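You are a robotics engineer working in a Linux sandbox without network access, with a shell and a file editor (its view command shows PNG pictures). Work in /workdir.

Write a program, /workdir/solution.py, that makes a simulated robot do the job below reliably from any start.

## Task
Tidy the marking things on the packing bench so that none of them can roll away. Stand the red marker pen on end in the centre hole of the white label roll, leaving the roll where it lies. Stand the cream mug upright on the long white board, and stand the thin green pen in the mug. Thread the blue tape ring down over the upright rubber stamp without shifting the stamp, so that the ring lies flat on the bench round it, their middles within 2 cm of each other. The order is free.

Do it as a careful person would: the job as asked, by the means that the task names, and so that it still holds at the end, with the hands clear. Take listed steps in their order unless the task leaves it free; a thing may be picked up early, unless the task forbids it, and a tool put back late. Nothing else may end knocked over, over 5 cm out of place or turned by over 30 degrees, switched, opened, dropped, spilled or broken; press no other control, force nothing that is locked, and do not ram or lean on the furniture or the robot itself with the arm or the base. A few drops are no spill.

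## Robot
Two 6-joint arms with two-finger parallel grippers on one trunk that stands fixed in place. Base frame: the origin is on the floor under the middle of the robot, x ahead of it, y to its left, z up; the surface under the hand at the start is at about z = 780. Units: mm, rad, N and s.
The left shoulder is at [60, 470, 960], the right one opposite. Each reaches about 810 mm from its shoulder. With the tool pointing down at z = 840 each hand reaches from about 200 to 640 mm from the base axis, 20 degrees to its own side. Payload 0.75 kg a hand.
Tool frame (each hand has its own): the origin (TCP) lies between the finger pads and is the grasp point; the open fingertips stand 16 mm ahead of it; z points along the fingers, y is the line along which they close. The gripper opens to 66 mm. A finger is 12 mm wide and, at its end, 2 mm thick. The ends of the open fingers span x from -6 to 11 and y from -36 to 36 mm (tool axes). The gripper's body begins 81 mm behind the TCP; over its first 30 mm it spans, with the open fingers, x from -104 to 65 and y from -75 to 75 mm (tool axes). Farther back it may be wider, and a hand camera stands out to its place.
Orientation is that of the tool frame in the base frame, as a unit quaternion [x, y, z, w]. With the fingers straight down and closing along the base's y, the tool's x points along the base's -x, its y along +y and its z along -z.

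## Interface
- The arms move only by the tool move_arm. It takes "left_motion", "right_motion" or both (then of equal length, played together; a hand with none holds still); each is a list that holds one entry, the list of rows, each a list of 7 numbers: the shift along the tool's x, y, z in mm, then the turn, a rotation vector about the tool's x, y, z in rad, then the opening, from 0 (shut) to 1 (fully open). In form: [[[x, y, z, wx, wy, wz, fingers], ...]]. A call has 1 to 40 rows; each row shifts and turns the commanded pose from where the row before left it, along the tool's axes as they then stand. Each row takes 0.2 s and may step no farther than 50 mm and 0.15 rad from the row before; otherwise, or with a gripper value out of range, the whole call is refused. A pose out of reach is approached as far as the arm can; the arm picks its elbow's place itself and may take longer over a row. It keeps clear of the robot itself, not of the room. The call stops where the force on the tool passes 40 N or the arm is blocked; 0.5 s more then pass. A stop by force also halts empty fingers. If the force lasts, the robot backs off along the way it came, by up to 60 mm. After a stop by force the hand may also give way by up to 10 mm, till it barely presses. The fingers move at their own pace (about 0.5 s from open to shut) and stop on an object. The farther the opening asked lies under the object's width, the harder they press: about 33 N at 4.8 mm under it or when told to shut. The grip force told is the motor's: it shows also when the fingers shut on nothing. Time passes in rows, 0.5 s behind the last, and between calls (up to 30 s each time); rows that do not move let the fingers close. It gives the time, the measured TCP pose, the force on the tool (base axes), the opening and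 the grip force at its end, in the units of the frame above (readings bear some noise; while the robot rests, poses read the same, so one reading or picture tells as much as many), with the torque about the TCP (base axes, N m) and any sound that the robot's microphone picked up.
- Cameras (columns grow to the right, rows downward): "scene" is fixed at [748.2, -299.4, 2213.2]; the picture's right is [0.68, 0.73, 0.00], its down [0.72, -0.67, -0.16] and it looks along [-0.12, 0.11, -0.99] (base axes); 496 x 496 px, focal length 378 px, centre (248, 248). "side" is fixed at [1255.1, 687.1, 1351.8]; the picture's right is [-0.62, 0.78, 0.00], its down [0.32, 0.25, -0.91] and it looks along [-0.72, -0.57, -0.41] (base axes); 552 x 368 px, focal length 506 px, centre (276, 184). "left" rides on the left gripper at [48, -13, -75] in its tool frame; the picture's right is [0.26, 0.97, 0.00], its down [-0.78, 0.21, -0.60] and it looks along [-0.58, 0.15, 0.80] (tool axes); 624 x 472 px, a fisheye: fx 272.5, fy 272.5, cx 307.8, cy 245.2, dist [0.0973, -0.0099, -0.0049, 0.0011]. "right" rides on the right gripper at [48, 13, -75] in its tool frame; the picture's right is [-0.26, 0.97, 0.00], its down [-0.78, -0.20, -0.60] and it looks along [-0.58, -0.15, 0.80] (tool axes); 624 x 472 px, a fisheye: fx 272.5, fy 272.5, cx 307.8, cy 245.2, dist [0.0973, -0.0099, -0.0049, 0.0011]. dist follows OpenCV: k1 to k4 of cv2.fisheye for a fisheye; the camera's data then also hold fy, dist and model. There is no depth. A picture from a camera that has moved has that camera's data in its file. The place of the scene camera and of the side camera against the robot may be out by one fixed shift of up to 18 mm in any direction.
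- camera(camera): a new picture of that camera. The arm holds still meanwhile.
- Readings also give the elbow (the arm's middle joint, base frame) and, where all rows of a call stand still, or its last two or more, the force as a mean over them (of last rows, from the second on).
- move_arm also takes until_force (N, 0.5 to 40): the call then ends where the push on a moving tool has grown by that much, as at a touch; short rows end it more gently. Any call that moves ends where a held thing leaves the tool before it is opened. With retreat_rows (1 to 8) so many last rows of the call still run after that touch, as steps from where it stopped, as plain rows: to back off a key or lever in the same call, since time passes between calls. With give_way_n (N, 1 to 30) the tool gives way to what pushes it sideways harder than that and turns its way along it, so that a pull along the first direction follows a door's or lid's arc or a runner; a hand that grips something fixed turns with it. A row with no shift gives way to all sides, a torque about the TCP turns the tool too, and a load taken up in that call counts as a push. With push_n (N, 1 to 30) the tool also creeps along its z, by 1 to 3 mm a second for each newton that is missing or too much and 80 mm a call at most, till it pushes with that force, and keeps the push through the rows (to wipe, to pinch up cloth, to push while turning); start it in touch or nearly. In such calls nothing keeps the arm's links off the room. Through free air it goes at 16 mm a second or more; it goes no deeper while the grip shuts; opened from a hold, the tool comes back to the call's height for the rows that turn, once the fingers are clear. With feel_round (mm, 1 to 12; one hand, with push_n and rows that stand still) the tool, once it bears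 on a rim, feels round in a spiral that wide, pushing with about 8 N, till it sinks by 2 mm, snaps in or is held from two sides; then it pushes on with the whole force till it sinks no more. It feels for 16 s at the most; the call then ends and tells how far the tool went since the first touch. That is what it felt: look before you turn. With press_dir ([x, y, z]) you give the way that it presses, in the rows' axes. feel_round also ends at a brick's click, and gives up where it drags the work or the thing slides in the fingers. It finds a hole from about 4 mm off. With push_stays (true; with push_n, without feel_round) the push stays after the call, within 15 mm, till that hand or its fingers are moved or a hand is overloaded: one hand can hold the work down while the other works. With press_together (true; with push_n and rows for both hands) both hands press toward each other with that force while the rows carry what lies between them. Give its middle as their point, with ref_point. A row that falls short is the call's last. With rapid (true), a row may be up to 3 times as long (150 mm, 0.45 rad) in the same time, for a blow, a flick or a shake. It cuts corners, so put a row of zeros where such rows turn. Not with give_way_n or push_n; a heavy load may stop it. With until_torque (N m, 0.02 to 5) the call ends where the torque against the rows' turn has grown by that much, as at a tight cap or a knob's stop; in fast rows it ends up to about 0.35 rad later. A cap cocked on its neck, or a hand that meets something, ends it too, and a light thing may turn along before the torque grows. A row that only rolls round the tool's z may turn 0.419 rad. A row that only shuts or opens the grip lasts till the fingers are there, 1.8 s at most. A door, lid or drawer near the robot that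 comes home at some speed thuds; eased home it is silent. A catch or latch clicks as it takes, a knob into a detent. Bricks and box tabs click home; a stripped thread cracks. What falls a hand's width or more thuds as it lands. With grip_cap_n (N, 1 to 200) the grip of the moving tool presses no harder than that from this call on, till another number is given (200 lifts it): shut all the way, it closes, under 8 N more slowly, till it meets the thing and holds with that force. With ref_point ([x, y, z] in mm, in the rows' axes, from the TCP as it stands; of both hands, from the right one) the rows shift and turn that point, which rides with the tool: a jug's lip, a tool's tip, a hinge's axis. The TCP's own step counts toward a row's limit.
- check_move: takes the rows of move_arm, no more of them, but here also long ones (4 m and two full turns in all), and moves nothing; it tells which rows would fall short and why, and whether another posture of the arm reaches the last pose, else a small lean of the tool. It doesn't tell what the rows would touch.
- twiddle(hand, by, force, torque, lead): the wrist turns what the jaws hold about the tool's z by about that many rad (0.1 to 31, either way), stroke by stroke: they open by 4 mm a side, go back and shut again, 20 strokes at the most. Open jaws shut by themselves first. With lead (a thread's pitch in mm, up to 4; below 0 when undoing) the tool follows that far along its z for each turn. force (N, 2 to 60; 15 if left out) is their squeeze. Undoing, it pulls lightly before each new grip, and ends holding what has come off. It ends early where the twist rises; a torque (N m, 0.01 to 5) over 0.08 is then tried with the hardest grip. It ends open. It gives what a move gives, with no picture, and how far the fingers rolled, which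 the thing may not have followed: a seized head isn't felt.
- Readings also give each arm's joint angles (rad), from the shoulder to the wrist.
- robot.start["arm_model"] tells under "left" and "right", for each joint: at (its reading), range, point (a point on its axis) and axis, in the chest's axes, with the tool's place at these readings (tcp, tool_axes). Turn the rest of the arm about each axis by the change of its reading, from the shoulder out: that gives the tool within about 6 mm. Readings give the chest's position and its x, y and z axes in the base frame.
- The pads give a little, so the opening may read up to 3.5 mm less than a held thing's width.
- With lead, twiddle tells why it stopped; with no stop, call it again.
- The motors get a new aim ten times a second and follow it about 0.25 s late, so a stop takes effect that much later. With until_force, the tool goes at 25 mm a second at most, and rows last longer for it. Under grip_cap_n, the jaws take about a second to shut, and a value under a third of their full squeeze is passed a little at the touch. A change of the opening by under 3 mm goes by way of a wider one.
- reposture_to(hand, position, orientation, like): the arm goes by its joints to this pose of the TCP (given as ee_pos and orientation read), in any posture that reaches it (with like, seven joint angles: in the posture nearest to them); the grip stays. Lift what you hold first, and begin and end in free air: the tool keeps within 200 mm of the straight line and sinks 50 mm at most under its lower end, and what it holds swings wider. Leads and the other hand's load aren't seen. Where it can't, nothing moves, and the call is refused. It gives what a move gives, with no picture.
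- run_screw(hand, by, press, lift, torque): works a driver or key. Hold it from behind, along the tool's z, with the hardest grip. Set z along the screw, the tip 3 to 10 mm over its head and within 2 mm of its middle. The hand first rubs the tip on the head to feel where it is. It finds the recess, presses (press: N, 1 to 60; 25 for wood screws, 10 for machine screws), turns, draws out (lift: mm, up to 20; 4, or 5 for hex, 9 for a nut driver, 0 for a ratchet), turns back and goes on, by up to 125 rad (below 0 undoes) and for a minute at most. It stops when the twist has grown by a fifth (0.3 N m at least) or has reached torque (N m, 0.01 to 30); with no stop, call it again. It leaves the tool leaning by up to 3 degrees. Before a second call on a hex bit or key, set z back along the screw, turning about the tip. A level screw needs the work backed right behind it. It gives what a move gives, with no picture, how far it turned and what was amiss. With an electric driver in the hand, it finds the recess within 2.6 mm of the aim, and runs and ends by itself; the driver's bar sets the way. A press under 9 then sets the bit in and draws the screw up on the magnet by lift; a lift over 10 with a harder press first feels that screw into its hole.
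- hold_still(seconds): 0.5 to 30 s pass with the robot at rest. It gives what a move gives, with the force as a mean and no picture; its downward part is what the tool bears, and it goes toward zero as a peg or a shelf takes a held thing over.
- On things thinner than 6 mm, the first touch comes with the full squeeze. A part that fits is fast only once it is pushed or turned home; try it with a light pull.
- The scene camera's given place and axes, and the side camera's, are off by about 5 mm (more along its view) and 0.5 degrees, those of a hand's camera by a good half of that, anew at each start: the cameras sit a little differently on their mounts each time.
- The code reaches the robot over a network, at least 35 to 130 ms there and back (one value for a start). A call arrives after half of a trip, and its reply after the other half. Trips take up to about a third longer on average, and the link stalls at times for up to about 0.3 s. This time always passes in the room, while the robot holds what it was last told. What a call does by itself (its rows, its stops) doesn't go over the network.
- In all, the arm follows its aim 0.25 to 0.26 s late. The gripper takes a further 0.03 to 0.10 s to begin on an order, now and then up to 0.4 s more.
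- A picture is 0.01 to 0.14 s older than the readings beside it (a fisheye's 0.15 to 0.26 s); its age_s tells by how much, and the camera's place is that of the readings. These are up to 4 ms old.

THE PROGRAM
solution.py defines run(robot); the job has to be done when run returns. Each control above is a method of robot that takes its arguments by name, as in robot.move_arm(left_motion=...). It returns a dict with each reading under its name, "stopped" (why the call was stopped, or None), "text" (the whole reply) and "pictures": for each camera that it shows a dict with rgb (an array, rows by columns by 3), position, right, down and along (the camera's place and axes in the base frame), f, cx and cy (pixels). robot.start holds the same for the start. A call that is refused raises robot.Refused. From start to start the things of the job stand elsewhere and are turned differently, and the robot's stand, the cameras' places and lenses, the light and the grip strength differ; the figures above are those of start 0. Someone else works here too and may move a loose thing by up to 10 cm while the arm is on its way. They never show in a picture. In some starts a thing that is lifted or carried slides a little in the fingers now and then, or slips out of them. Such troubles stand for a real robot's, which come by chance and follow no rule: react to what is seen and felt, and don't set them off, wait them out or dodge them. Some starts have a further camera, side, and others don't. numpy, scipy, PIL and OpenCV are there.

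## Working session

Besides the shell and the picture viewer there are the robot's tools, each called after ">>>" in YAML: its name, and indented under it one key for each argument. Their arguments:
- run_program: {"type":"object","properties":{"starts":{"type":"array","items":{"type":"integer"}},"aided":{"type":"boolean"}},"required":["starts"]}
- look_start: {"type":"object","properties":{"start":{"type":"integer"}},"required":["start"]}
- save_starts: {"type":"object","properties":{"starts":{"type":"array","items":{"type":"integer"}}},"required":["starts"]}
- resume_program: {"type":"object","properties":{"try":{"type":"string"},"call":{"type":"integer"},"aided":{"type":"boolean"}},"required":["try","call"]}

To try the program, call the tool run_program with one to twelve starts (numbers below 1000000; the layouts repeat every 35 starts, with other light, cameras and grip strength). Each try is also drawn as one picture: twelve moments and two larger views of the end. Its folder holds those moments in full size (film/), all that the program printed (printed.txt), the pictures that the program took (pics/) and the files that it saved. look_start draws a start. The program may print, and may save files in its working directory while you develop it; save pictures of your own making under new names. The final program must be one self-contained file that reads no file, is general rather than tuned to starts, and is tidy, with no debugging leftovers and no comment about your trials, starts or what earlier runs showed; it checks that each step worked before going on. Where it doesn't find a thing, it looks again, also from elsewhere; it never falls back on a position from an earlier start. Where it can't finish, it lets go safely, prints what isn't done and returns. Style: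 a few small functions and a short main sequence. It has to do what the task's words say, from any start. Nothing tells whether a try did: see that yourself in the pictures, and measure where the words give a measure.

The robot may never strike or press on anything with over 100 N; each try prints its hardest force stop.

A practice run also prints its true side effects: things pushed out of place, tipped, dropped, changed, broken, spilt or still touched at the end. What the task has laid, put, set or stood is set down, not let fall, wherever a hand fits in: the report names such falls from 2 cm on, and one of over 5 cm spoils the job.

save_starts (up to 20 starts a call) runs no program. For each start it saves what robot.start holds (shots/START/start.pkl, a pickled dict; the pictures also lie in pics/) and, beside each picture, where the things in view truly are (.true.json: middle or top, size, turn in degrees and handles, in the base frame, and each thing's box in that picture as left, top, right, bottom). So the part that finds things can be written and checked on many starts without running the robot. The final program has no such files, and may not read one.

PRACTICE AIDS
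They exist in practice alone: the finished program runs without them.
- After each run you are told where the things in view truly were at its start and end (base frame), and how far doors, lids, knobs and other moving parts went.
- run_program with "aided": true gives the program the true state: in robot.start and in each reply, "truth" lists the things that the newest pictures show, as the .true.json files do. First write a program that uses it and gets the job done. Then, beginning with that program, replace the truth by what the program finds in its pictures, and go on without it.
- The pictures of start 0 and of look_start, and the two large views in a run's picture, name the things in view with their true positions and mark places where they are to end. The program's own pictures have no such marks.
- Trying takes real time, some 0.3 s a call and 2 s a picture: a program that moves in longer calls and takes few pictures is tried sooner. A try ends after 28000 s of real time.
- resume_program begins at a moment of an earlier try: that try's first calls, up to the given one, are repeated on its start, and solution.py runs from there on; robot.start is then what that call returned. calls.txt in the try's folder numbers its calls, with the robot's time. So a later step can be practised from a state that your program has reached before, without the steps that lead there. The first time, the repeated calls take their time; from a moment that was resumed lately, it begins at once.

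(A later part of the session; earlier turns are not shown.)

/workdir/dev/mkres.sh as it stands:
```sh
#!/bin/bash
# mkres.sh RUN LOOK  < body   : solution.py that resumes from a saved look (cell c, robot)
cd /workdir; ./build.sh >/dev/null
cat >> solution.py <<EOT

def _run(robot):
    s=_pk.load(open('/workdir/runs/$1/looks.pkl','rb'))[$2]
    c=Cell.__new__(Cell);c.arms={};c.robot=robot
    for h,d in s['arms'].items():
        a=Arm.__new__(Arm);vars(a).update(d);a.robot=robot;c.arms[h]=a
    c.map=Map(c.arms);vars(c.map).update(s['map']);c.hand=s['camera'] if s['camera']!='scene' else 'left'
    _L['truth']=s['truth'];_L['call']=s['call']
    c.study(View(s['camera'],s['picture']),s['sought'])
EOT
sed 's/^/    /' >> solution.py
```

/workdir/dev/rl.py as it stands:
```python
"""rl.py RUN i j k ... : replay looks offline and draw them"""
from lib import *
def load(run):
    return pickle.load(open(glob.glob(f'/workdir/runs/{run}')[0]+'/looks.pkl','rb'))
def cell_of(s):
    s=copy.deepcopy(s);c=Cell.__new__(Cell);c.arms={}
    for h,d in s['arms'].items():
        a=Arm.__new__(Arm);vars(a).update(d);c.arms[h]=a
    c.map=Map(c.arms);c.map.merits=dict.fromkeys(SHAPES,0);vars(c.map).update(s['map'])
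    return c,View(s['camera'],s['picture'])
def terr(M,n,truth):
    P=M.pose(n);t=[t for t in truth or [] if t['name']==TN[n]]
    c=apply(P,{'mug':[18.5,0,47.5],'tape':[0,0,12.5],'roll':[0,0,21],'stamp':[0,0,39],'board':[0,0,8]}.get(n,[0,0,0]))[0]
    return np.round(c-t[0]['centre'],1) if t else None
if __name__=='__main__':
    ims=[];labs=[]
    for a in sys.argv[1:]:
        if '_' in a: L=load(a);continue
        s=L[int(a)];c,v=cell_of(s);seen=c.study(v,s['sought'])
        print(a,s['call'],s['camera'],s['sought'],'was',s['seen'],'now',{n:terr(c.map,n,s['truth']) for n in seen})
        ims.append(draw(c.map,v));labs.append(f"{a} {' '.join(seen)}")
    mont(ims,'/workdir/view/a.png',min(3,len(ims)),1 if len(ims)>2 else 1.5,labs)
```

```bash
cd /workdir; cp -r src src_v9; ls; cat build.sh; wc -l src/*; cat dev/t_refind.py; cat dev/mkrec.sh
```

```text
build.sh
dev
pics
runs
shots
solution.py
src
src_v1
src_v2
src_v3
src_v4
src_v5
src_v6
src_v7
src_v8
src_v9
start0
view
#!/bin/bash
cd /workdir; cat src/[a-z]_*.py > solution.py; [ "$1" = final ] || cat dev/tail.py >> solution.py; python3 -c "import ast;ast.parse(open('/workdir/solution.py').read())"; wc -l solution.py
  128 src/a_geom.py
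  187 src/b_shapes.py
  179 src/c_view.py
  210 src/d_map.py
   99 src/e_arm.py
  152 src/f_plan.py
  122 src/g_cell.py
  232 src/h_work.py
 1309 total
"""t_refind.py name  RUN:look ... | onboard:k : forget a thing and seek it again"""
from rl import *
name=sys.argv[1];items=[]
for a in sys.argv[2:]:
    r,i=a.split(':')
    if r=='onboard': items+=pickle.load(open('/tmp/onboard.pkl','rb'))[int(i)::2]
    else:
        L=load(r)
        for j in i.split(','): s=L[int(j)];s['id']=f'{r}:{j}';items.append(s)
ims=[];labs=[];_f=Map.fit;log=[]
def f(s,view,n,*a):
    r=_f(s,view,n,*a)
    if n==name:
        P=s.camera(view)@r.pose;log.append(f"({apply(P,[0,0,47*(n=='mug')])[0].round().astype(int).tolist()} t{np.degrees(np.arccos(P[2,2])):.0f} h{np.degrees(np.arctan2(P[1,2],P[0,2])):.0f} q{r.quality:.2f} m{view.merit(n,r):.2f}{'' if r.good else '!'})".replace(', ',','))
    return r
for s in items:
    c,v=cell_of(s);c.map.forget(name);c.map.disturbed={name};c.study(v,[]);Map.fit=f;log.clear();t=time.process_time()
    ok=c.map.find(v,name);Map.fit=_f
    T=[t for t in s['truth'] or [] if t['name']==TN[name]]
    print(s['id'],s['camera'],f'{time.process_time()-t:.1f}s',(terr(c.map,name,s['truth']),round(float(c.map.merits[name]),2),round(np.degrees(np.arccos(c.map.pose(name)[2,2])))) if ok else 'NOT FOUND',T[0].get('tilt') if T else 'not in view',*([l for l in log if 'm0.0' not in l and ('!' not in l or 'm0.1' not in l)] if os.environ.get('V') or not ok else []))
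    ims.append(draw(c.map,v));labs.append(s['id'])
mont(ims[:12],'/workdir/view/a.png',min(4,len(ims)),.7,labs)
#!/bin/bash
# mkrec.sh RUN LOOK "names"
cd /workdir; dev/mkres.sh $1 $2 <<EOT
c.map.disturbed={'mug','$3'.split()[0]}
for n in '$3'.split():
    print('RESULT',n,is_done(c,n) or any(attempt(c,n) for _ in range(3)))
EOT
```

```bash
cd /workdir; cat src/a_geom.py src/b_shapes.py
```

```text
"""Tidy the packing bench: mug on the board, pen in the mug, tape round the stamp, marker in the roll.

The things are found by fitting their outlines to the pictures. One Kalman filter holds their poses
together with the errors of the arms and cameras, so that every look also calibrates the robot.
Poses are 4 x 4 matrices; lengths are in mm and angles in rad.
"""
import copy
from collections import namedtuple
from contextlib import suppress

import cv2
import numpy as np
from numpy.linalg import inv, norm
from scipy.ndimage import maximum_filter1d, uniform_filter1d
from scipy.spatial.transform import Rotation

BENCH_Z = 780.0
X, Y, Z = np.eye(3)


class Trouble(Exception):
    """A step did not work out."""


# ---------------------------------------------------------------- geometry

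def unit(v):
    return v / (norm(v, axis=-1, keepdims=True) + 1e-12)


def dot(a, b):
    return np.sum(a * b, axis=-1)


def ramp(value, zero, one):
    return np.clip((value - zero) / (one - zero), 0, 1)


def frame(position=(0, 0, 0), axes=np.eye(3)):
    """A pose, or a stack of poses, from positions and rotation matrices."""
    position = np.asarray(position, float)
    pose = np.zeros(np.broadcast_shapes(position.shape[:-1], axes.shape[:-2]) + (4, 4))
    pose[..., :3, :3], pose[..., :3, 3], pose[..., 3, 3] = axes, position, 1
    return pose


def turn(axis, angle):
    vectors = np.asarray(angle, float)[..., None] * axis
    return frame(axes=Rotation.from_rotvec(vectors.reshape(-1, 3)).as_matrix().reshape(vectors.shape + (3,)))


def twist(step):
    return frame(step[..., :3], Rotation.from_rotvec(step[..., 3:6]).as_matrix())


def step_between(a, b):
    """The shift and rotation vector that lead from pose a to pose b, in the axes of a."""
    change = inv(a) @ b
    return np.r_[change[:3, 3], Rotation.from_matrix(change[:3, :3]).as_rotvec()]


def apart(a, b):
    """How far two poses are apart, counting a turn by the way that it makes at 50 mm."""
    return norm(step_between(a, b) * [1, 1, 1, 50, 50, 50])


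def apply(pose, points):
    return np.atleast_2d(points) @ np.swapaxes(pose[..., :3, :3], -1, -2) + pose[..., None, :3, 3]


def raised(pose, height):
    return frame(np.multiply.outer(height, Z)) @ pose


def around(count):
    return np.arange(count) * 2 * np.pi / count


def circle(radius, z, count):
    return np.c_[radius * np.cos(around(count)), radius * np.sin(around(count)), np.full(count, z)]


def grid(*values):
    return np.stack(np.meshgrid(*values, indexing="ij"), -1).reshape(-1, len(values)).astype(float)


# ---------------------------------------------------------------- the arm's build

UPPER_ARM, FOREARM, WRIST_TO_TCP, ELBOW_OFFSET = 305.85, 300.0, 199.8, 0.1958
# The joints' working ranges, which leave out a straight elbow and a straight wrist.
JOINT_LOW = np.array([-1.6, -1.2, 0.5, -3.0, 0.17, -3.0])
JOINT_HIGH = np.array([1.6, 1.2, 2.8, 3.0, 2.15, 3.0])
FULL_REACH = (UPPER_ARM + FOREARM) * np.cos((JOINT_LOW[2] - ELBOW_OFFSET) / 2)
FULL_OPENING = 66.0
FINGERS_DOWN = turn(Y, np.pi)
# Cross-sections of a finger from tip to root: z, then the span in x and in y (counted from its pad).
FINGER = np.array([[15, -1.5, 7.5, 0.5, 2.5], [-43, -23, 22.5, 5.7, 23], [-53, -27, 29, 7.5, 27],
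                   [-61, -24, 20, 8.5, 27], [-81, -24, 20, 8.5, 27]], float)


def forward(shoulder, q):
    """The tool's pose at the joint angles q, and how far each joint lifts the TCP per rad."""
    base, upper, fore, roll, pitch, spin = turn(np.array([Z, Y, Y, Z, Y, Z]), q + [0, ELBOW_OFFSET, q[1], 0, 0, 0])
    elbow = shoulder + (base @ upper)[:3, 2] * UPPER_ARM
    wrist = frame(elbow) @ base @ fore @ frame(Z * FOREARM) @ roll
    tool = wrist @ pitch @ spin @ frame(Z * WRIST_TO_TCP)
    axes = [Z, base[:3, 1], base[:3, 1], wrist[:3, 2], wrist[:3, 1], tool[:3, 2]]
    pivots = [shoulder, shoulder, elbow] + 3 * [wrist[:3, 3]]
    return tool, np.cross(axes, tool[:3, 3] - pivots)[:, 2]


def inverse(shoulder, pose):
    """The joint angles, elbow up, for a pose or a stack of poses; out of reach the arm is stretched towards it."""
    wrist = pose[..., :3, 3] - pose[..., :3, 2] * WRIST_TO_TCP - shoulder
    span = np.clip(norm(wrist, axis=-1), 50, FULL_REACH)
    swing, slope = np.arctan2(wrist[..., 1], wrist[..., 0]), np.arccos(unit(wrist)[..., 2])
    upper = slope - np.arccos((UPPER_ARM ** 2 + span ** 2 - FOREARM ** 2) / (2 * UPPER_ARM * span)) - ELBOW_OFFSET
    fore = slope + np.arccos((FOREARM ** 2 + span ** 2 - UPPER_ARM ** 2) / (2 * FOREARM * span))
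    rest = turn(Y, -np.nan_to_num(fore)) @ turn(Z, -swing) @ pose
    return np.stack([swing, upper, fore - upper, np.arctan2(rest[..., 1, 2], rest[..., 0, 2]),
                     np.arccos(np.clip(rest[..., 2, 2], -1, 1)), np.arctan2(rest[..., 2, 1], -rest[..., 2, 0])], -1)


def finger_corners(sections, width, side):
    return np.array([[(x, side * (y + width / 2), z) for x in (x0, x1) for y in (y0, y1)]
                     for z, x0, x1, y0, y1 in sections])


# ---------------------------------------------------------------- the things' shapes

# Colour weights that give a higher value inside an edge than outside it, and whether that holds only against the bench.
LIGHT, RED, BLUE, GREY = np.array([[1, -0.2, 0, 1], [0.8, -0.8, 0, 1], [0, -1, 1, 1], [1.0, -0.5, -0.8, 1]])
OLIVE, BROWN, DARK = np.array([[0.9, 0.6, -1.5, 1], [0.8, 0, -0.8, 0], [-0.5, -0.5, 0, 0]])
FINGER_LINES = [((-2.5, 0.1, 11.5), (-12, 2.7, -14), (-1, -1, 0)), ((7.6, 3.5, 12), (13.5, 12.5, -14), (1, 1, 0)),
                ((0, 0, 14.4), (6, 0, 14.6), (0, -1, 0))]


def edge(points, tangents, outward, colour):
    """Rows of edge points: position, tangent, outward direction and colour weights."""
    return np.hstack([*np.broadcast_arrays(points, tangents, outward), np.tile(colour, (len(points), 1))])


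def ring(radius, z, colour, count=48):
    spokes = circle(1, 0, count)
    return edge(circle(radius, z, count), np.cross(Z, spokes), spokes, colour)


def rim(eye, radius, z, up, colour, count=48, rounding=0.0):
    """The part of a cylinder's upper (up = 1) or lower (up = -1) edge that lies on its outline."""
    rows = ring(radius, z, colour, count)
    on_outline = (dot(rows[:, 6:9], eye - rows[:, :3]) > 0) != (up * (eye[2] - z) > 0)
    rows[:, 8] = up
    normals = unit(np.cross(rows[:, 3:6], eye - rows[:, :3]))
    rows[:, :3] += rounding * (normals * np.sign(dot(normals, rows[:, 6:9]))[:, None] - rows[:, 6:9])
    return rows[on_outline]


def band(eye, radius, z, up, colour):
    """The visible part of a change of colour round a rod."""
    rows = ring(radius, z, colour, 20)
    facing = dot(rows[:, 6:9], unit(eye - rows[:, :3])) > 0.3
    rows[:, 6:9] = up * Z
    return rows[facing]


def mouth(eye, radius, z):
    """The inner edge of an open cylinder; from low down only its near side stands out."""
    rows = ring(radius, z, DARK, 24)
    return rows[(eye[2] > 2 * z) | (eye[2] > z + 20) & (dot(rows[:, 6:9], eye - rows[:, :3]) > 0)]


def flanks(eye, line, radius, colour):
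    """Both sides of a round bar that follows a line of points."""
    tangents = unit(np.gradient(line, axis=0))
    to_eye = eye - line - tangents * dot(eye - line, tangents)[:, None]
    lean = np.minimum(radius / (norm(to_eye, axis=1, keepdims=True) + 1e-9), 1)
    sides = [unit(to_eye) * lean + side * np.cross(tangents, unit(to_eye)) * np.sqrt(1 - lean ** 2) for side in (1, -1)]
    return np.vstack([edge(line + radius * out, tangents, out, colour)[lean[:, 0] < 0.8] for out in sides])


def shaft(eye, radius, low, high, colour):
    return flanks(eye, np.linspace(low * Z, high * Z, 2 + int(high - low) // 5), radius, colour)


def dome(eye, radius, z, colour):
    """The outline of the upper part of a ball."""
    towards, lean = unit(eye - z * Z), radius / norm(eye - z * Z)
    across = unit(np.cross(towards, Z + 1e-3 * X))
    spokes = circle(1, 0, 32) @ [across, np.cross(towards, across), towards]
    normals = spokes * np.sqrt(max(1 - lean ** 2, 0)) + towards * lean
    return edge(z * Z + radius * normals, np.cross(towards, spokes), normals, colour)[normals[:, 2] > -0.3]


def block(eye, half_x, half_y, low, high, colour):
    """The level edges of a box that lie on its outline."""
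    rows = []
    for out, depth, length in ((X, half_x, half_y), (-X, half_x, half_y), (Y, half_y, half_x), (-Y, half_y, half_x)):
        tangent, (z, up) = np.cross(Z, out), (low, -Z) if out @ eye > depth else (high, Z)
        line = np.linspace(-0.85, 0.85, int(2 * length ** 0.5))[:, None] * length * tangent
        rows.append(edge(out * depth + z * Z + line, tangent, out + up, colour))
    return np.vstack(rows)


def drum(eye, radius, low, high, colour):
    return np.vstack([rim(eye, radius, low, -1, colour), rim(eye, radius, high, 1, colour),
                      shaft(eye, radius, low + 4, high - 4, colour)])


def finger_edges(width):
    """The straight edges that outline both fingers near their tips."""
    rows = []
    for start, end, out in FINGER_LINES:
        for side in ([1, 1, 1], [1, -1, 1]):
            line = (np.linspace(start, end, 10) + Y * width / 2) * side
            rows.append(edge(line, unit(line[1] - line[0]), np.multiply(out, side), DARK))
    return np.vstack(rows)


def tube(inner, outer, low, high):
    """A solid round the z axis, as the function that gives the signed distance of points from it."""
    def distance(p):
        radius = np.hypot(p[..., 0], p[..., 1])
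        across = np.maximum(radius - outer, inner - radius) if inner else radius - outer
        return beyond(across, np.maximum(low - p[..., 2], p[..., 2] - high))
    return distance


def box(low, high):
    return lambda p: beyond(*(np.maximum(low[i] - p[..., i], p[..., i] - high[i]) for i in range(3)))


def handle(p):
    """The signed distance of points from the mug's handle."""
    from_loop = 31 * (np.hypot((p[..., 0] - 39) / 33, (p[..., 2] - 54) / 29) - 1)
    return beyond(np.hypot(from_loop, p[..., 1]) - 5.5, 39 - p[..., 0])


def beyond(*gaps):
    return np.sqrt(sum(np.maximum(gap, 0) ** 2 for gap in gaps)) + np.minimum(np.maximum.reduce(gaps), 0)


def halo(radius, low, high):
    """Points just outside the outline of a standing cylinder that is seen from its +x side."""
    points = circle(radius, high, 12)
    points[points[:, 0] > 1, 2] = low
    return points


# outline: eye position -> edge rows. solids: for clearance and for what hides what.
Shape = namedtuple("Shape", "outline solids")
HANDLE = np.array([[39 + 33 * np.cos(a), 0, 54 + 29 * np.sin(a)] for a in np.linspace(-1.2, 1.2, 13)])
SHAPES = {
    "tape": Shape(
        lambda eye: [drum(eye, 56, 0, 25, BLUE), ring(41.1, 25, BROWN), ring(37.8, 25, DARK, 24)], [tube(38, 56, 0, 25)]),
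    "roll": Shape(
        lambda eye: [drum(eye, 43.1, 0, 42.3, LIGHT), ring(14.4, 42.3, BROWN, 24), ring(12.2, 42.3, DARK, 24)],
        [tube(12.4, 43, 0, 42)]),
    "stamp": Shape(
        lambda eye: [dome(eye, 16, 61.3, LIGHT), block(eye, 30.9, 15.2, 4.3, 16, LIGHT)],
        [box((-31, -16, 0), (31, 16, 18)), tube(0, 10, 18, 48), lambda p: norm(p - 61.3 * Z, axis=-1) - 16]),
    "marker": Shape(
        lambda eye: [shaft(eye, 8.6, -55, 17, LIGHT), shaft(eye, 8.9, 26, 60, RED), shaft(eye, 8.5, -66, -60, RED),
                     rim(eye, 8.2, -67.5, -1, RED, 20), rim(eye, 6, 67.5, 1, RED, 10),
                     band(eye, 8.6, -58.7, 1, RED), band(eye, 8.6, 19.7, -1, DARK)],
        [tube(0, 9, -67.5, 67.5)]),
    "mug": Shape(
        lambda eye: [rim(eye, 39, 0, -1, LIGHT, rounding=4), shaft(eye, 39, 8, 90, LIGHT), rim(eye, 39, 95, 1, LIGHT, rounding=1.8),
                     mouth(eye, 35.3, 95), flanks(eye, HANDLE, 5.5, LIGHT)],
        [tube(35, 39, 0, 95), tube(0, 39, 0, 7), handle]),
    "board": Shape(lambda eye: [block(eye, 70.8, 185.3, 0, 15.5, LIGHT)], [box((-71, -186, 0), (71, 186, 16))]),
    "pen": Shape(
        lambda eye: [shaft(eye, 4.9, -57, 17, OLIVE), shaft(eye, 1.8, -68, -64, GREY), rim(eye, 1.6, -70.3, -1, GREY, 8),
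                     band(eye, 4.8, 20, -1, DARK), shaft(eye, 4.6, 23, 48, GREY), shaft(eye, 3.0, 57, 58, GREY)],
        [tube(0, 5.5, -71, 71)]),
}

# How a thing shows to the search: first as usual, then as it may after a mishap. rest: how it lies on the bench.
# colours: (colour, points on the thing). border: points that show the ground round it, with x towards the eye.
# turns: in how many headings it is sought. berth: this far from its first coloured point there is mostly ground.
Guise = namedtuple("Guise", "rest colours border turns berth ground toppled", defaults=["bench", False])
MUG_INSIDE = np.r_[circle(22, 94, 4), circle(28, 10, 8)]
GUISES = {
    "tape": [Guise(frame(), [("blue", circle(49, 25, 16))], halo(66, 0, 25), 24, 45)],
    "roll": [Guise(frame(), [("pale", circle(31, 42, 12)), ("shade", [[0, 0, 42]])], halo(53, 0, 42), 1, 75)],
    "stamp": [Guise(frame(), [("wood", [[0, 0, 62], [0, 0, 35]]), ("wood", grid([-23, 0, 23], [-7, 7], [15]))],
                    np.r_[halo(42, 0, 62), grid([0], [-36, 36], [62])], 12, 55)],
    "marker": [Guise(frame(8.8 * Z) @ turn(Y, np.pi / 2),
                     [("red", grid([0], [0], [45, 32, 58])), ("pale", grid([0], [0], [-48, -35, -20, -5, 10]))],
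                     np.r_[grid([0], [-17, 17], [-55, -25, 5, 35, 60]), grid([0], [0], [-82, 82])], 72, 30)],
    "mug": [Guise(frame(), [("cream", np.r_[circle(36, 94, 12), HANDLE[3:12]]), ("thing", MUG_INSIDE)], halo(50, 0, 95), 6, 100),
            Guise(frame(), [("cream", circle(36, 94, 12)), ("tinted", np.r_[MUG_INSIDE, HANDLE[3:12]])],
                  halo(50, 0, 95), 12, 100, "bench_or_white"),
            *(Guise(frame(39 * Z) @ turn(X, side * np.pi / 2) @ turn(Z, -side * 0.48) @ frame(-47 * Z),
                    [("cream", np.r_[[47 * Z], circle(34, 6, 8), circle(34, 90, 8), HANDLE[2:11]])],
                    np.r_[grid([0], [-50, 50], [10, 35, 60, 85]), grid([0], [-28, 28], [-22, 117])], 36, 80, toppled=True)
              for side in (1, -1))],
    "board": [Guise(frame(), [("pale", grid([0, -55, 55], [0, -170, -85, 85, 170], [16]))],
                    np.r_[grid([-92, 92], np.linspace(-170, 170, 7), [8]), grid([-50, 0, 50], [-208, 208], [8])], 48, 170)],
    "pen": [Guise(frame(5 * Z) @ turn(Y, np.pi / 2),
                  [("black", grid([0], [0], [38, 27, 49])), ("olive", grid([0], [0], [-55, -44, -33, -22, -2, 7, 16]))],
                  np.r_[grid([0], [-14, 14], [-55, -30, -5, 20, 45]), grid([0], [0], [-84, 84])], 72, 18, ground)
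            for ground in ("bench", "bench_or_white")],
}


def distance_to(name, pose, points):
    local = apply(inv(pose), points)
    return np.minimum.reduce([solid(local) for solid in SHAPES[name].solids])


def hull(name):
    """Points that span a thing."""
    return np.vstack(SHAPES[name].outline(np.array([-300, 0, -300])) + SHAPES[name].outline(np.array([300, 0, 300])))[:, :3]
```

```bash
cd /workdir; cat src/c_view.py src/d_map.py
```

```text
# ---------------------------------------------------------------- seeing

Fit = namedtuple("Fit", "pose information pull quality good surprise")
SCATTER = np.random.default_rng(0).normal(0, 1.4, (2500, 6))


def sample(image, pixels):
    """The image's values at pixel positions in an array of any shape; zero outside the image."""
    flat = pixels.reshape(-1, 2).astype(np.float32)
    rows = np.resize(flat, (len(flat) // 1024 + 1, 1024, 2))
    values = cv2.remap(image, rows, None, cv2.INTER_LINEAR).reshape((-1,) + image.shape[2:])
    return values[:len(flat)].reshape(pixels.shape[:-1] + image.shape[2:])


def camera_pose(picture):
    axes = np.transpose([picture["right"], picture["down"], picture["along"]])
    return frame(picture["position"], Rotation.from_matrix(axes).as_matrix())


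def colour_maps(rgb):
    """How well each pixel fits each colour, judged against the green of the bench around it."""
    r, g, b = np.moveaxis(cv2.GaussianBlur(rgb, (0, 0), 0.5), 2, 0)
    top = np.maximum.reduce([r, g, b]) + 20
    teal = ((g + b) / 2 - r) / top
    green = ((teal > 0.15) & (b < g + 5) & (b > 0.55 * g)).astype(np.float32) + 1e-4
    usual_teal, usual_g, usual_b = (cv2.blur(v * green, (41, 41)) / cv2.blur(green, (41, 41)) for v in (teal, g, b))
    light = np.average(g, weights=green)
    blue, red = ramp((b - g) / top, 0.06, 0.18), ramp((r - g) / top, 0.25, 0.4)
    bench = ramp(teal / np.maximum(usual_teal, 0.15), 0.4, 0.75) * (1 - blue)
    warm = ramp((r - g) / top, 0.05, 0.11) * ramp((r - b) / top, 0.18, 0.28)
    plain = (1 - bench) * (1 - blue) * (1 - red)
    dull = ramp(teal / np.maximum(usual_teal, 0.15), 0.85, 0.55) * ramp(b / (usual_b + 1), 1.2, 0.95) * (1 - warm)
    yellow = (g - b) / (g + 20)
    white = plain * ramp(r / light, 0.65, 0.9) * ramp(yellow - np.average(yellow, weights=green), -0.08, -0.13)
    maps = dict(bench=bench, bench_or_white=np.maximum(bench, 0.9 * white), thing=plain, tinted=plain - white, blue=blue, red=red, wood=warm * (1 - red),
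                pale=plain * (1 - warm) * ramp(r / light, 0.65, 0.9), cream=plain * ramp(r / light, 0.5, 0.8),
                shade=(1 - bench) * ramp(b / light, 0.9, 0.65), olive=dull * ramp((g - r) / top, 0.03, 0.15),
                black=dull * ramp(g / (usual_g + 1), 0.9, 0.55))
    return {name: value.astype(np.float32) for name, value in maps.items()}


class View:
    """One picture, with the camera's pose as it was read and the part that the fingers leave free."""

    def __init__(self, camera, picture):
        self.camera, self.picture = camera, picture
        self.rgb = picture["rgb"].astype(np.float32)
        self.colours = colour_maps(self.rgb)
        self.read_pose = camera_pose(picture)
        self.free = np.ones(self.rgb.shape[:2], np.float32)

    def project(self, points):
        """The pixels of points given in the camera's frame."""
        picture, radius = self.picture, np.hypot(points[..., 0], points[..., 1]) + 1e-9
        angle = np.minimum(np.arctan2(radius, points[..., 2]), 1.5)
        if picture.get("model") == "fisheye":
            spread = angle * np.polyval([*picture["dist"][::-1], 1], angle ** 2)
        else:
            spread = np.tan(angle)
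        focal = [picture["f"], picture.get("fy", picture["f"])]
        return points[..., :2] * (spread / radius)[..., None] * focal + [picture["cx"] - 0.5, picture["cy"] - 0.5]

    def hide_fingers(self, tool, width):
        """Mask the fingers, given the tool's pose in the camera's frame, and the fisheye's dark corners."""
        rows, columns = np.indices(self.free.shape)
        lens_edge = self.project(np.array([np.tan(1.08), 0, 1]))[0] - self.picture["cx"]
        self.free[np.hypot(columns - self.picture["cx"], rows - self.picture["cy"]) > lens_edge] = 0
        sections = np.vstack([np.linspace(a, b, 5) for a, b in zip(FINGER, FINGER[1:])])
        for side in (1, -1):
            pixels = self.project(apply(tool, finger_corners(sections, width, side))).astype(np.int32)
            for pair in zip(pixels, pixels[1:]):
                cv2.fillConvexPoly(self.free, cv2.convexHull(np.vstack(pair)), 0)
        self.free = cv2.erode(self.free, np.ones((9, 9)))

    def agreement(self, colour, points, hidden=0.6):
        pixels = self.project(points)
        free = sample(self.free, pixels)
        return np.mean(free * sample(self.colours[colour], pixels) + (1 - free) * hidden, axis=-1)

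    def likeness(self, name, guise, poses):
        """How well the colours fit the thing at each of these poses in the camera's frame, from 0 to 1."""
        eyes = inv(poses)[..., :3, 3]
        facing = poses if name == "board" else poses @ turn(Z, np.arctan2(eyes[..., 1], eyes[..., 0]))
        inside = [self.agreement(colour, apply(poses, points)) for colour, points in guise.colours]
        border = self.agreement(guise.ground, apply(facing, guise.border))
        return np.prod(0.1 + 0.9 * np.array(inside), axis=0) * border ** (4 if name == "pen" else 1.5)

    def search(self, name, guise, camera):
        """The few poses on the bench at which the colours fit the thing best."""
        rest, to_camera = guise.rest, inv(camera)
        colour, points = guise.colours[0]
        key, pitch = apply(rest, points)[0], 3 + guise.berth ** 2 / 2000
        spots = grid(np.arange(170, 1000, pitch), np.arange(-700, 750, pitch), [BENCH_Z + key[2]])
        spots = spots[(unit(camera[:3, 3] - spots)[:, 2] > 0.3) & (norm(spots[:, :2], axis=1) < 1000)]
        spots = spots[self.agreement(colour, apply(to_camera, spots)[:, None], hidden=0) > 0.5]
        spots = spots[self.agreement(guise.ground, apply(to_camera, spots[:, None] + circle(guise.berth, -key[2] / 2, 12))) > 0.35]
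        if not len(spots):
            return []
        poses = np.array([frame(spots) @ heading @ frame(-key) for heading in turn(Z, around(guise.turns))])
        poses = np.vstack([row[self.agreement(colour, apply(to_camera @ row @ rest, points)) > 0.55] for row in poses])
        scores = np.r_[self.likeness(name, guise, to_camera @ poses @ rest)] if len(poses) else np.zeros(1)
        found = []
        while len(found) < 12 and scores.max() > 0.02:
            best = poses[scores.argmax()]
            scores[norm(poses[..., :3, 3] - best[:3, 3], axis=-1) < 15 + guise.berth / 4] = 0
            nearby = np.vstack(frame(grid(*2 * [pitch * np.arange(-2, 3) / 2], [0]))[:, None] @ best @ turn(Z, around(72)) @ rest)
            rows = np.vstack(SHAPES[name].outline((inv(best @ rest) @ camera)[:3, 3]))
            fits = self.likeness(name, guise, to_camera @ nearby) * (0.1 + self.clarity(to_camera @ nearby, rows)) ** 2
            found.append((fits.max(), nearby[fits.argmax()]))
        return [pose for score, pose in sorted(found, key=lambda entry: -entry[0])[:3] if score > 0.02]

    def contrast(self, inner, outer, rows, on_bench):
        """The strength of the rows' edges between pairs of pixels; against other grounds than the bench any change counts."""
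        change = sample(self.rgb, inner) - sample(self.rgb, outer)
        strength = np.where(on_bench | (rows[..., 12] == 0), dot(change, rows[..., 9:12]), 0.7 * norm(change, axis=-1))
        return strength * (sample(self.free, inner) * sample(self.free, outer) > 0.99)

    def clarity(self, poses, rows):
        """How much of an outline shows roughly at each of these poses."""
        margin = rows[:, 6:9] * (2 + 0.003 * norm(poses[0, :3, 3]))
        inner, outer = (self.project(apply(poses, rows[:, :3] + side * margin)) for side in (-1, 1))
        return ramp(self.contrast(inner, outer, rows, sample(self.colours["bench"], outer) > 0.5), 5, 40).mean(axis=1)

    def match(self, pose, rows, reach):
        """Seek each edge point along its normal.

        Gives the offsets in pixels, their slopes by a twist and by the bloom of bright things into dark ones,
        which points were found, and which should have been.
        """
        points = rows[:, :3]
        pixels = self.project(apply(pose, points))
        slopes = np.stack([self.project(apply(pose, points + 0.01 * axis)) - pixels for axis in (X, Y, Z)], -1) * 100
        normals = unit(dot(slopes, rows[:, None, 3:6]))[:, ::-1] * [1, -1]
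        normals *= np.sign(dot(normals, dot(slopes, rows[:, None, 6:9])))[:, None]
        steps = np.arange(-reach - 1.5, reach + 1.6, 0.5)
        line = pixels[:, None] + normals[:, None] * steps[:, None]
        on_bench = sample(self.colours["bench"], line[:, -1]) > 0.5
        drops = self.contrast(line[:, :-4], line[:, 4:], rows[:, None], on_bench[:, None])
        before, here, after = drops[:, :-2], drops[:, 1:-1], drops[:, 2:]
        peaks = np.where((here >= before) & (here > after), here, 0)
        best = np.arange(len(rows)), np.argmax(peaks * np.exp(-0.5 * (steps[3:-3] / reach) ** 2), axis=1)
        fine = (after - before)[best] / (2 * np.abs(2 * here - before - after)[best] + 1e-6)
        pull, plain = np.einsum("ij,ijk->ik", normals, slopes), on_bench | (rows[:, 12] == 0)
        glare = np.clip((sample(self.rgb, line[:, 0]) - sample(self.rgb, line[:, -1])).mean(axis=1) / 70, -3, 3)
        bloom = np.where(plain, np.round(rows[:, 9:12].sum(axis=1)), glare)
        return (steps[3:-3][best[1]] + 0.5 * np.clip(fine, -1, 1), np.c_[pull, np.cross(points, pull), bloom],
                peaks[best] > 12, plain)

    def fit(self, outline, expected, covariance, start):
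        """Fit an outline to the picture's edges, drawn towards the expected pose by its covariance."""
        pose, prior, bloom = start, inv(covariance), 0.0
        scale = self.picture["f"] / norm(pose[:3, 3])
        for reach in np.maximum(min(9 * scale, 16) * np.array([1, 1, 0.7, 0.45, 0.3, 0, 0]), 2.5):
            rows, share = outline(pose)
            if share < 0.2:
                return Fit(pose, None, None, 0.0, False, np.inf)
            offsets, slopes, found, plain = self.match(pose, rows, reach)
            misses = offsets - bloom * slopes[:, 6]
            weights = found * min(scale, 1) * (5 / reach) ** 2 / (1 + (3 * misses / reach) ** 2) ** 2
            information = slopes.T @ (weights[:, None] * slopes) + np.diag([0] * 6 + [8.0])
            pull = slopes.T @ (weights * offsets) + np.r_[prior @ step_between(pose, expected), 0]
            step = np.linalg.solve(information + np.pad(prior, (0, 1)), pull)
            pose, bloom = pose @ twist(step), step[6]
        information = information[:6, :6] - np.outer(information[6, :6], information[6, :6]) / information[6, 6]
        hits = found & (np.abs(offsets - slopes @ step) < 0.9 + 0.25 * norm(slopes[:, :3], axis=1))
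        change = step_between(expected, pose)
        quality = np.average(hits, weights=1.0 + (hits | plain))
        return Fit(pose, information, prior @ change, quality, quality > 0.72 - 0.15 * share, np.sqrt(change @ prior @ change))

    def best_fit(self, outline, expected, covariance):
        """Fit from the expected pose and, unless that is convincing, from the most promising poses round it."""
        fits = [self.fit(outline, expected, covariance, expected)]
        if fits[0].information is not None and fits[0].quality < 0.92:
            starts = expected @ twist(SCATTER @ np.linalg.cholesky(covariance).T)
            promise = self.clarity(starts, outline(expected)[0])
            fits += [self.fit(outline, expected, covariance, start) for start in starts[np.argsort(-promise)[:3]]]
        return max(fits, key=lambda fit: fit.quality - 0.015 * fit.surprise)


# ---------------------------------------------------------------- knowing where everything is

# Expected errors of an arm: camera mount, joint zeros, sag, joint play, shoulder place, and a rest that drifts as it moves.
MOUNT, ZEROS, SAG, PLAY, STAND, DRIFT = (slice(*span) for span in ((0, 6), (6, 12), (12, 18), (18, 24), (24, 27), (27, 33)))
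ARM_ERRORS = np.r_[[2.5] * 3, [0.005] * 3, 0.02, 0.015, 0.02, 0.05, 0.04, 0.04, [3e-5] * 6,
                   0.003, 0.001, 0.002, 0.006, 0.003, 0.006, [1.5] * 3, [0.9] * 3, [0.005] * 3]
SCENE_ERRORS = np.r_[12, 12, 15, [0.01] * 3]
ANYWHERE = (30, 30, 0.3, 0.003, 0.003, 0.15)
ASKEW = (15, 15, 6, 0.22, 0.22, 0.15)
LET_GO = (2, 2, 2, 0.04, 0.04, 0.04)
AT_GOAL = (7, 7, 2, 0.05, 0.05, 0.15)
NEAR_GOAL = (7, 7, 7, 0.15, 0.15, 0.15)
# How far a thing in the fingers may shift, tilt, slide and swing.
GRIPPED, FIRM, SLID, SWUNG = (1.5, 0.04, 2, 0.03), (0.3, 0.015, 1, 0.02), (1.5, 0.05, 13, 0.05), (1, 0.06, 2, 0.25)
SURPRISE = 5.5


class Map:
    """A Kalman filter over the things' poses and the errors of the arms and the cameras."""

    def __init__(self, arms):
        errors = {"scene": SCENE_ERRORS, **{hand: ARM_ERRORS for hand in arms}, **{name: np.ones(6) for name in SHAPES}}
        ends = np.cumsum([len(block) for block in errors.values()])
        self.index = {name: np.arange(end - len(errors[name]), end) for name, end in zip(errors, ends)}
        self.state = np.zeros(ends[-1])
        self.covariance = np.diag(np.concatenate(list(errors.values())) ** 2)
        self.arms, self.anchors, self.holder, self.merits, self.disturbed = arms, {}, {}, {}, set()
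        self.last_pose = {hand: arm.pose for hand, arm in arms.items()}

    def correction(self, hand, q, state=None):
        """The true tool pose in the frame of the tool as it is read at the joint angles q."""
        arm, errors = self.arms[hand], (self.state if state is None else state)[self.index[hand]]
        read, lifts = forward(arm.shoulder, q)
        true, _ = forward(arm.shoulder + errors[STAND], q + errors[ZEROS] + errors[SAG] * lifts + errors[PLAY] * arm.play)
        return inv(read) @ true @ twist(errors[DRIFT])

    def tool(self, hand, state=None):
        return self.arms[hand].pose @ self.correction(hand, self.arms[hand].q, state)

    def camera(self, view, state=None):
        mount = twist((self.state if state is None else state)[self.index[view.camera][MOUNT]])
        if view.camera not in self.arms:
            return view.read_pose @ mount
        return self.tool(view.camera, state) @ self.arms[view.camera].mount @ mount

    def pose(self, name, state=None):
        pose = self.anchors[name] @ twist((self.state if state is None else state)[self.index[name]])
        return self.tool(self.holder[name], state) @ pose if name in self.holder else pose

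    def up(self, name):
        """The way that a thing's usual upper side faces."""
        return self.pose(name)[:3, :3] @ GUISES[name][0].rest[2, :3]

    def resting(self, *but):
        """The poses of the known things that no hand holds."""
        return {name: self.pose(name) for name in self.anchors if name not in self.holder and name not in but}

    def room(self, name, poses):
        """How far a thing at these poses is from the others."""
        return clearance(apply(poses, hull(name)), self.resting(name), FURNITURE[1:])

    def loosen(self, index, keep, covariance):
        """Keep only a share of what is known of some states."""
        self.state[index] *= keep
        self.covariance[index] *= keep
        self.covariance[:, index] *= keep
        self.covariance[np.ix_(index, index)] += (1 - keep ** 2) * covariance

    def drift(self, hand):
        """Forget the arm's unexplained errors by as much as it has moved since its last picture."""
        way = norm(step_between(self.last_pose[hand], self.arms[hand].pose) * [1, 1, 1, 200, 200, 200])
        self.loosen(self.index[hand][DRIFT], np.exp(-way / 400), np.diag(ARM_ERRORS[DRIFT] ** 2))
        self.last_pose[hand] = self.arms[hand].pose

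    def assume(self, name, pose, errors):
        """Start afresh with a thing at rest at this pose, with errors along and about the base's axes."""
        self.holder.pop(name, None)
        self.anchors[name], axes = pose, np.kron(np.eye(2), pose[:3, :3])
        self.loosen(self.index[name], 0, axes.T @ np.diag(np.square(errors)) @ axes)

    def play(self, name, shift, tilt, slide, swing):
        """The covariance of a held thing that shifts and tilts, slides along its axis and swings between the fingertips."""
        tips = inv(self.pose(name)) @ self.tool(self.holder[name]) @ frame([3, 0, 10])
        axes = np.vstack([tilt * np.eye(3), swing * tips[:3, 1]])
        ways = np.vstack([np.diag([shift, shift, slide, 0, 0, 0]), np.c_[np.cross(tips[:3, 3], axes), axes]])
        return ways.T @ ways

    def hold(self, name, hand):
        self.anchors[name], self.holder[name] = inv(self.tool(hand)) @ self.pose(name), hand
        self.disturbed.add(name)
        self.loosen(self.index[name], 0, self.play(name, *GRIPPED))

    def lay(self, name, pose):
        """Take a thing to lie about here on the bench; a disturbed one may lie on another or lean on it."""
        heights = np.arange(0, 48, 4) * (name in self.disturbed)
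        gaps = self.room(name, raised(pose, heights))
        self.assume(name, raised(pose, heights[np.argmax(gaps > -1)]), ASKEW if gaps[0] < 20 and heights.any() else ANYWHERE)

    def drop(self, name):
        """Take a thing that has slipped out to lie somewhere below."""
        rest = GUISES[name][0].rest
        pose = self.pose(name) @ inv(rest)
        self.lay(name, frame([*pose[:2, 3], BENCH_Z]) @ turn(Z, np.arctan2(pose[1, 0], pose[0, 0])) @ rest)

    def forget(self, name):
        self.anchors.pop(name, None)
        self.holder.pop(name, None)

    def expect(self, view, name, state):
        """A thing's pose in the camera's frame (with no name, the tool's), its slopes by the state, and its covariance."""
        def seen(state):
            return inv(self.camera(view, state)) @ (self.pose(name, state) if name else self.tool(view.camera, state))
        pose, slopes = seen(state), np.zeros((6, len(state)))
        for i in np.r_[self.index[view.camera], self.index.get(name, slice(0))]:
            slopes[:, i] = step_between(pose, seen(state + 1e-7 * (np.arange(len(state)) == i))) * 1e7
        model_error = np.r_[[0.2 + 0.0015 * norm(pose[:3, 3])] * 3, [0.008] * 3]
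        return pose, slopes, slopes @ self.covariance @ slopes.T + np.diag(model_error ** 2)

    def update(self, view, name, fit):
        state = self.state
        for _ in range(2):
            pose, slopes, covariance = self.expect(view, name, state)
            gain = self.covariance @ slopes.T @ inv(np.eye(6) + fit.information @ covariance)
            miss = step_between(fit.pose, pose) + slopes @ (self.state - state)
            state = self.state + gain @ (fit.pull - fit.information @ miss)
        self.covariance -= gain @ fit.information @ slopes @ self.covariance
        self.state, self.covariance = state, (self.covariance + self.covariance.T) / 2

    def outline(self, view, name):
        """A function that gives, for a pose, the thing's edge rows that nothing hides, and their share of all."""
        things = {other: inv(self.camera(view)) @ self.pose(other) for other in self.anchors if other != "board"}

        def visible_edges(pose):
            rows = np.vstack(SHAPES[name].outline(inv(pose)[:3, 3]))
            points = apply(pose, rows[:, :3])
            visible = sample(view.free, view.project(points)) > 0.99
            for other, place in {**things, name: pose}.items():
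                near = visible & (norm(np.cross(unit(points), place[:3, 3]), axis=1) < 120)
                depths = np.clip(norm(place[:3, 3]) + np.arange(-105, 80, 3), 0, norm(points[near], axis=1)[:, None] - 3)
                gaps = distance_to(other, place, unit(points[near])[:, None] * depths[..., None]).min(axis=1)
                visible[near] = gaps > (-1 if other == name else 1)
            return rows[visible], visible.mean()
        return visible_edges

    def fit(self, view, name, play=0):
        expected, _, covariance = self.expect(view, name, self.state)
        return view.best_fit(self.outline(view, name), expected, covariance + play)

    def guises(self, name):
        return GUISES[name] if name in self.disturbed else GUISES[name][:1]

    def merit(self, view, name, fit):
        return fit.quality * max(view.likeness(name, guise, fit.pose) for guise in self.guises(name))

    def track(self, view, name, rival=None):
        """Confirm a thing near where it is expected, unless a rival fit is clearly better, and learn from it."""
        fit = self.fit(view, name)
        beaten = rival and rival.quality > fit.quality and self.merit(view, name, rival) > 1.1 * self.merit(view, name, fit)
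        confirmed = fit.good and fit.surprise < SURPRISE and not beaten
        if confirmed:
            self.update(view, name, fit)
        return confirmed

    def sightings(self, view, name):
        """Fits of a thing anywhere on the bench, each with a copy of the map that has it there.

        A toppled thing is sought only from high above, where its two ends can be told apart.
        """
        for guise in (guise for guise in self.guises(name) if view.camera == "scene" or not guise.toppled):
            for pose in view.search(name, guise, self.camera(view)):
                trial = copy.copy(self)
                trial.state, trial.covariance, trial.anchors = self.state.copy(), self.covariance.copy(), dict(self.anchors)
                trial.lay(name, pose)
                fit = trial.fit(view, name)
                has_room = name in self.disturbed or self.room(name, self.camera(view) @ fit.pose) > -3
                if fit.good and has_room and self.merit(view, name, fit) > 0.18 and (fit.quality > 0.85 or not guise.toppled):
                    yield fit, trial

    def find(self, view, name):
        """Seek a thing anywhere on the bench; start afresh with it if it shows elsewhere about as clearly as before."""
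        fit, trial = max(self.sightings(view, name), key=lambda found: self.merit(view, name, found[0]), default=(None, None))
        if name in self.anchors and self.track(view, name, fit):
            return True
        if not fit or name in self.anchors and self.merit(view, name, fit) < 0.8 * self.merits[name]:
            return False
        self.state, self.covariance, self.anchors = trial.state, trial.covariance, trial.anchors
        self.merits[name] = self.merit(view, name, fit)
        self.update(view, name, fit)
        return True

    def observe(self, view, name, sought):
        """Whether a thing shows in the picture; a held one may have slid or swung since the last."""
        if name not in self.holder:
            return self.find(view, name) if sought else name in self.anchors and self.track(view, name)
        if view.camera != self.holder[name]:
            return False
        plays = [self.play(name, *way) for way in (FIRM, SLID, SWUNG)]
        qualities = [self.fit(view, name, plays[0]).quality + 0.12]
        qualities += [self.fit(view, name, play).quality for play in plays[1:] if qualities[0] < 0.97]
        self.covariance[np.ix_(self.index[name], self.index[name])] += plays[np.argmax(qualities)]
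        return self.track(view, name)

    def calibrate_mount(self, view, width):
        """Learn from the fingers' outline where the hand's camera really sits."""
        expected, _, covariance = self.expect(view, None, self.state)
        fit = view.fit(lambda pose: (finger_edges(width), 1.0), expected, covariance, expected)
        if fit.good:
            self.update(view, None, fit)
```

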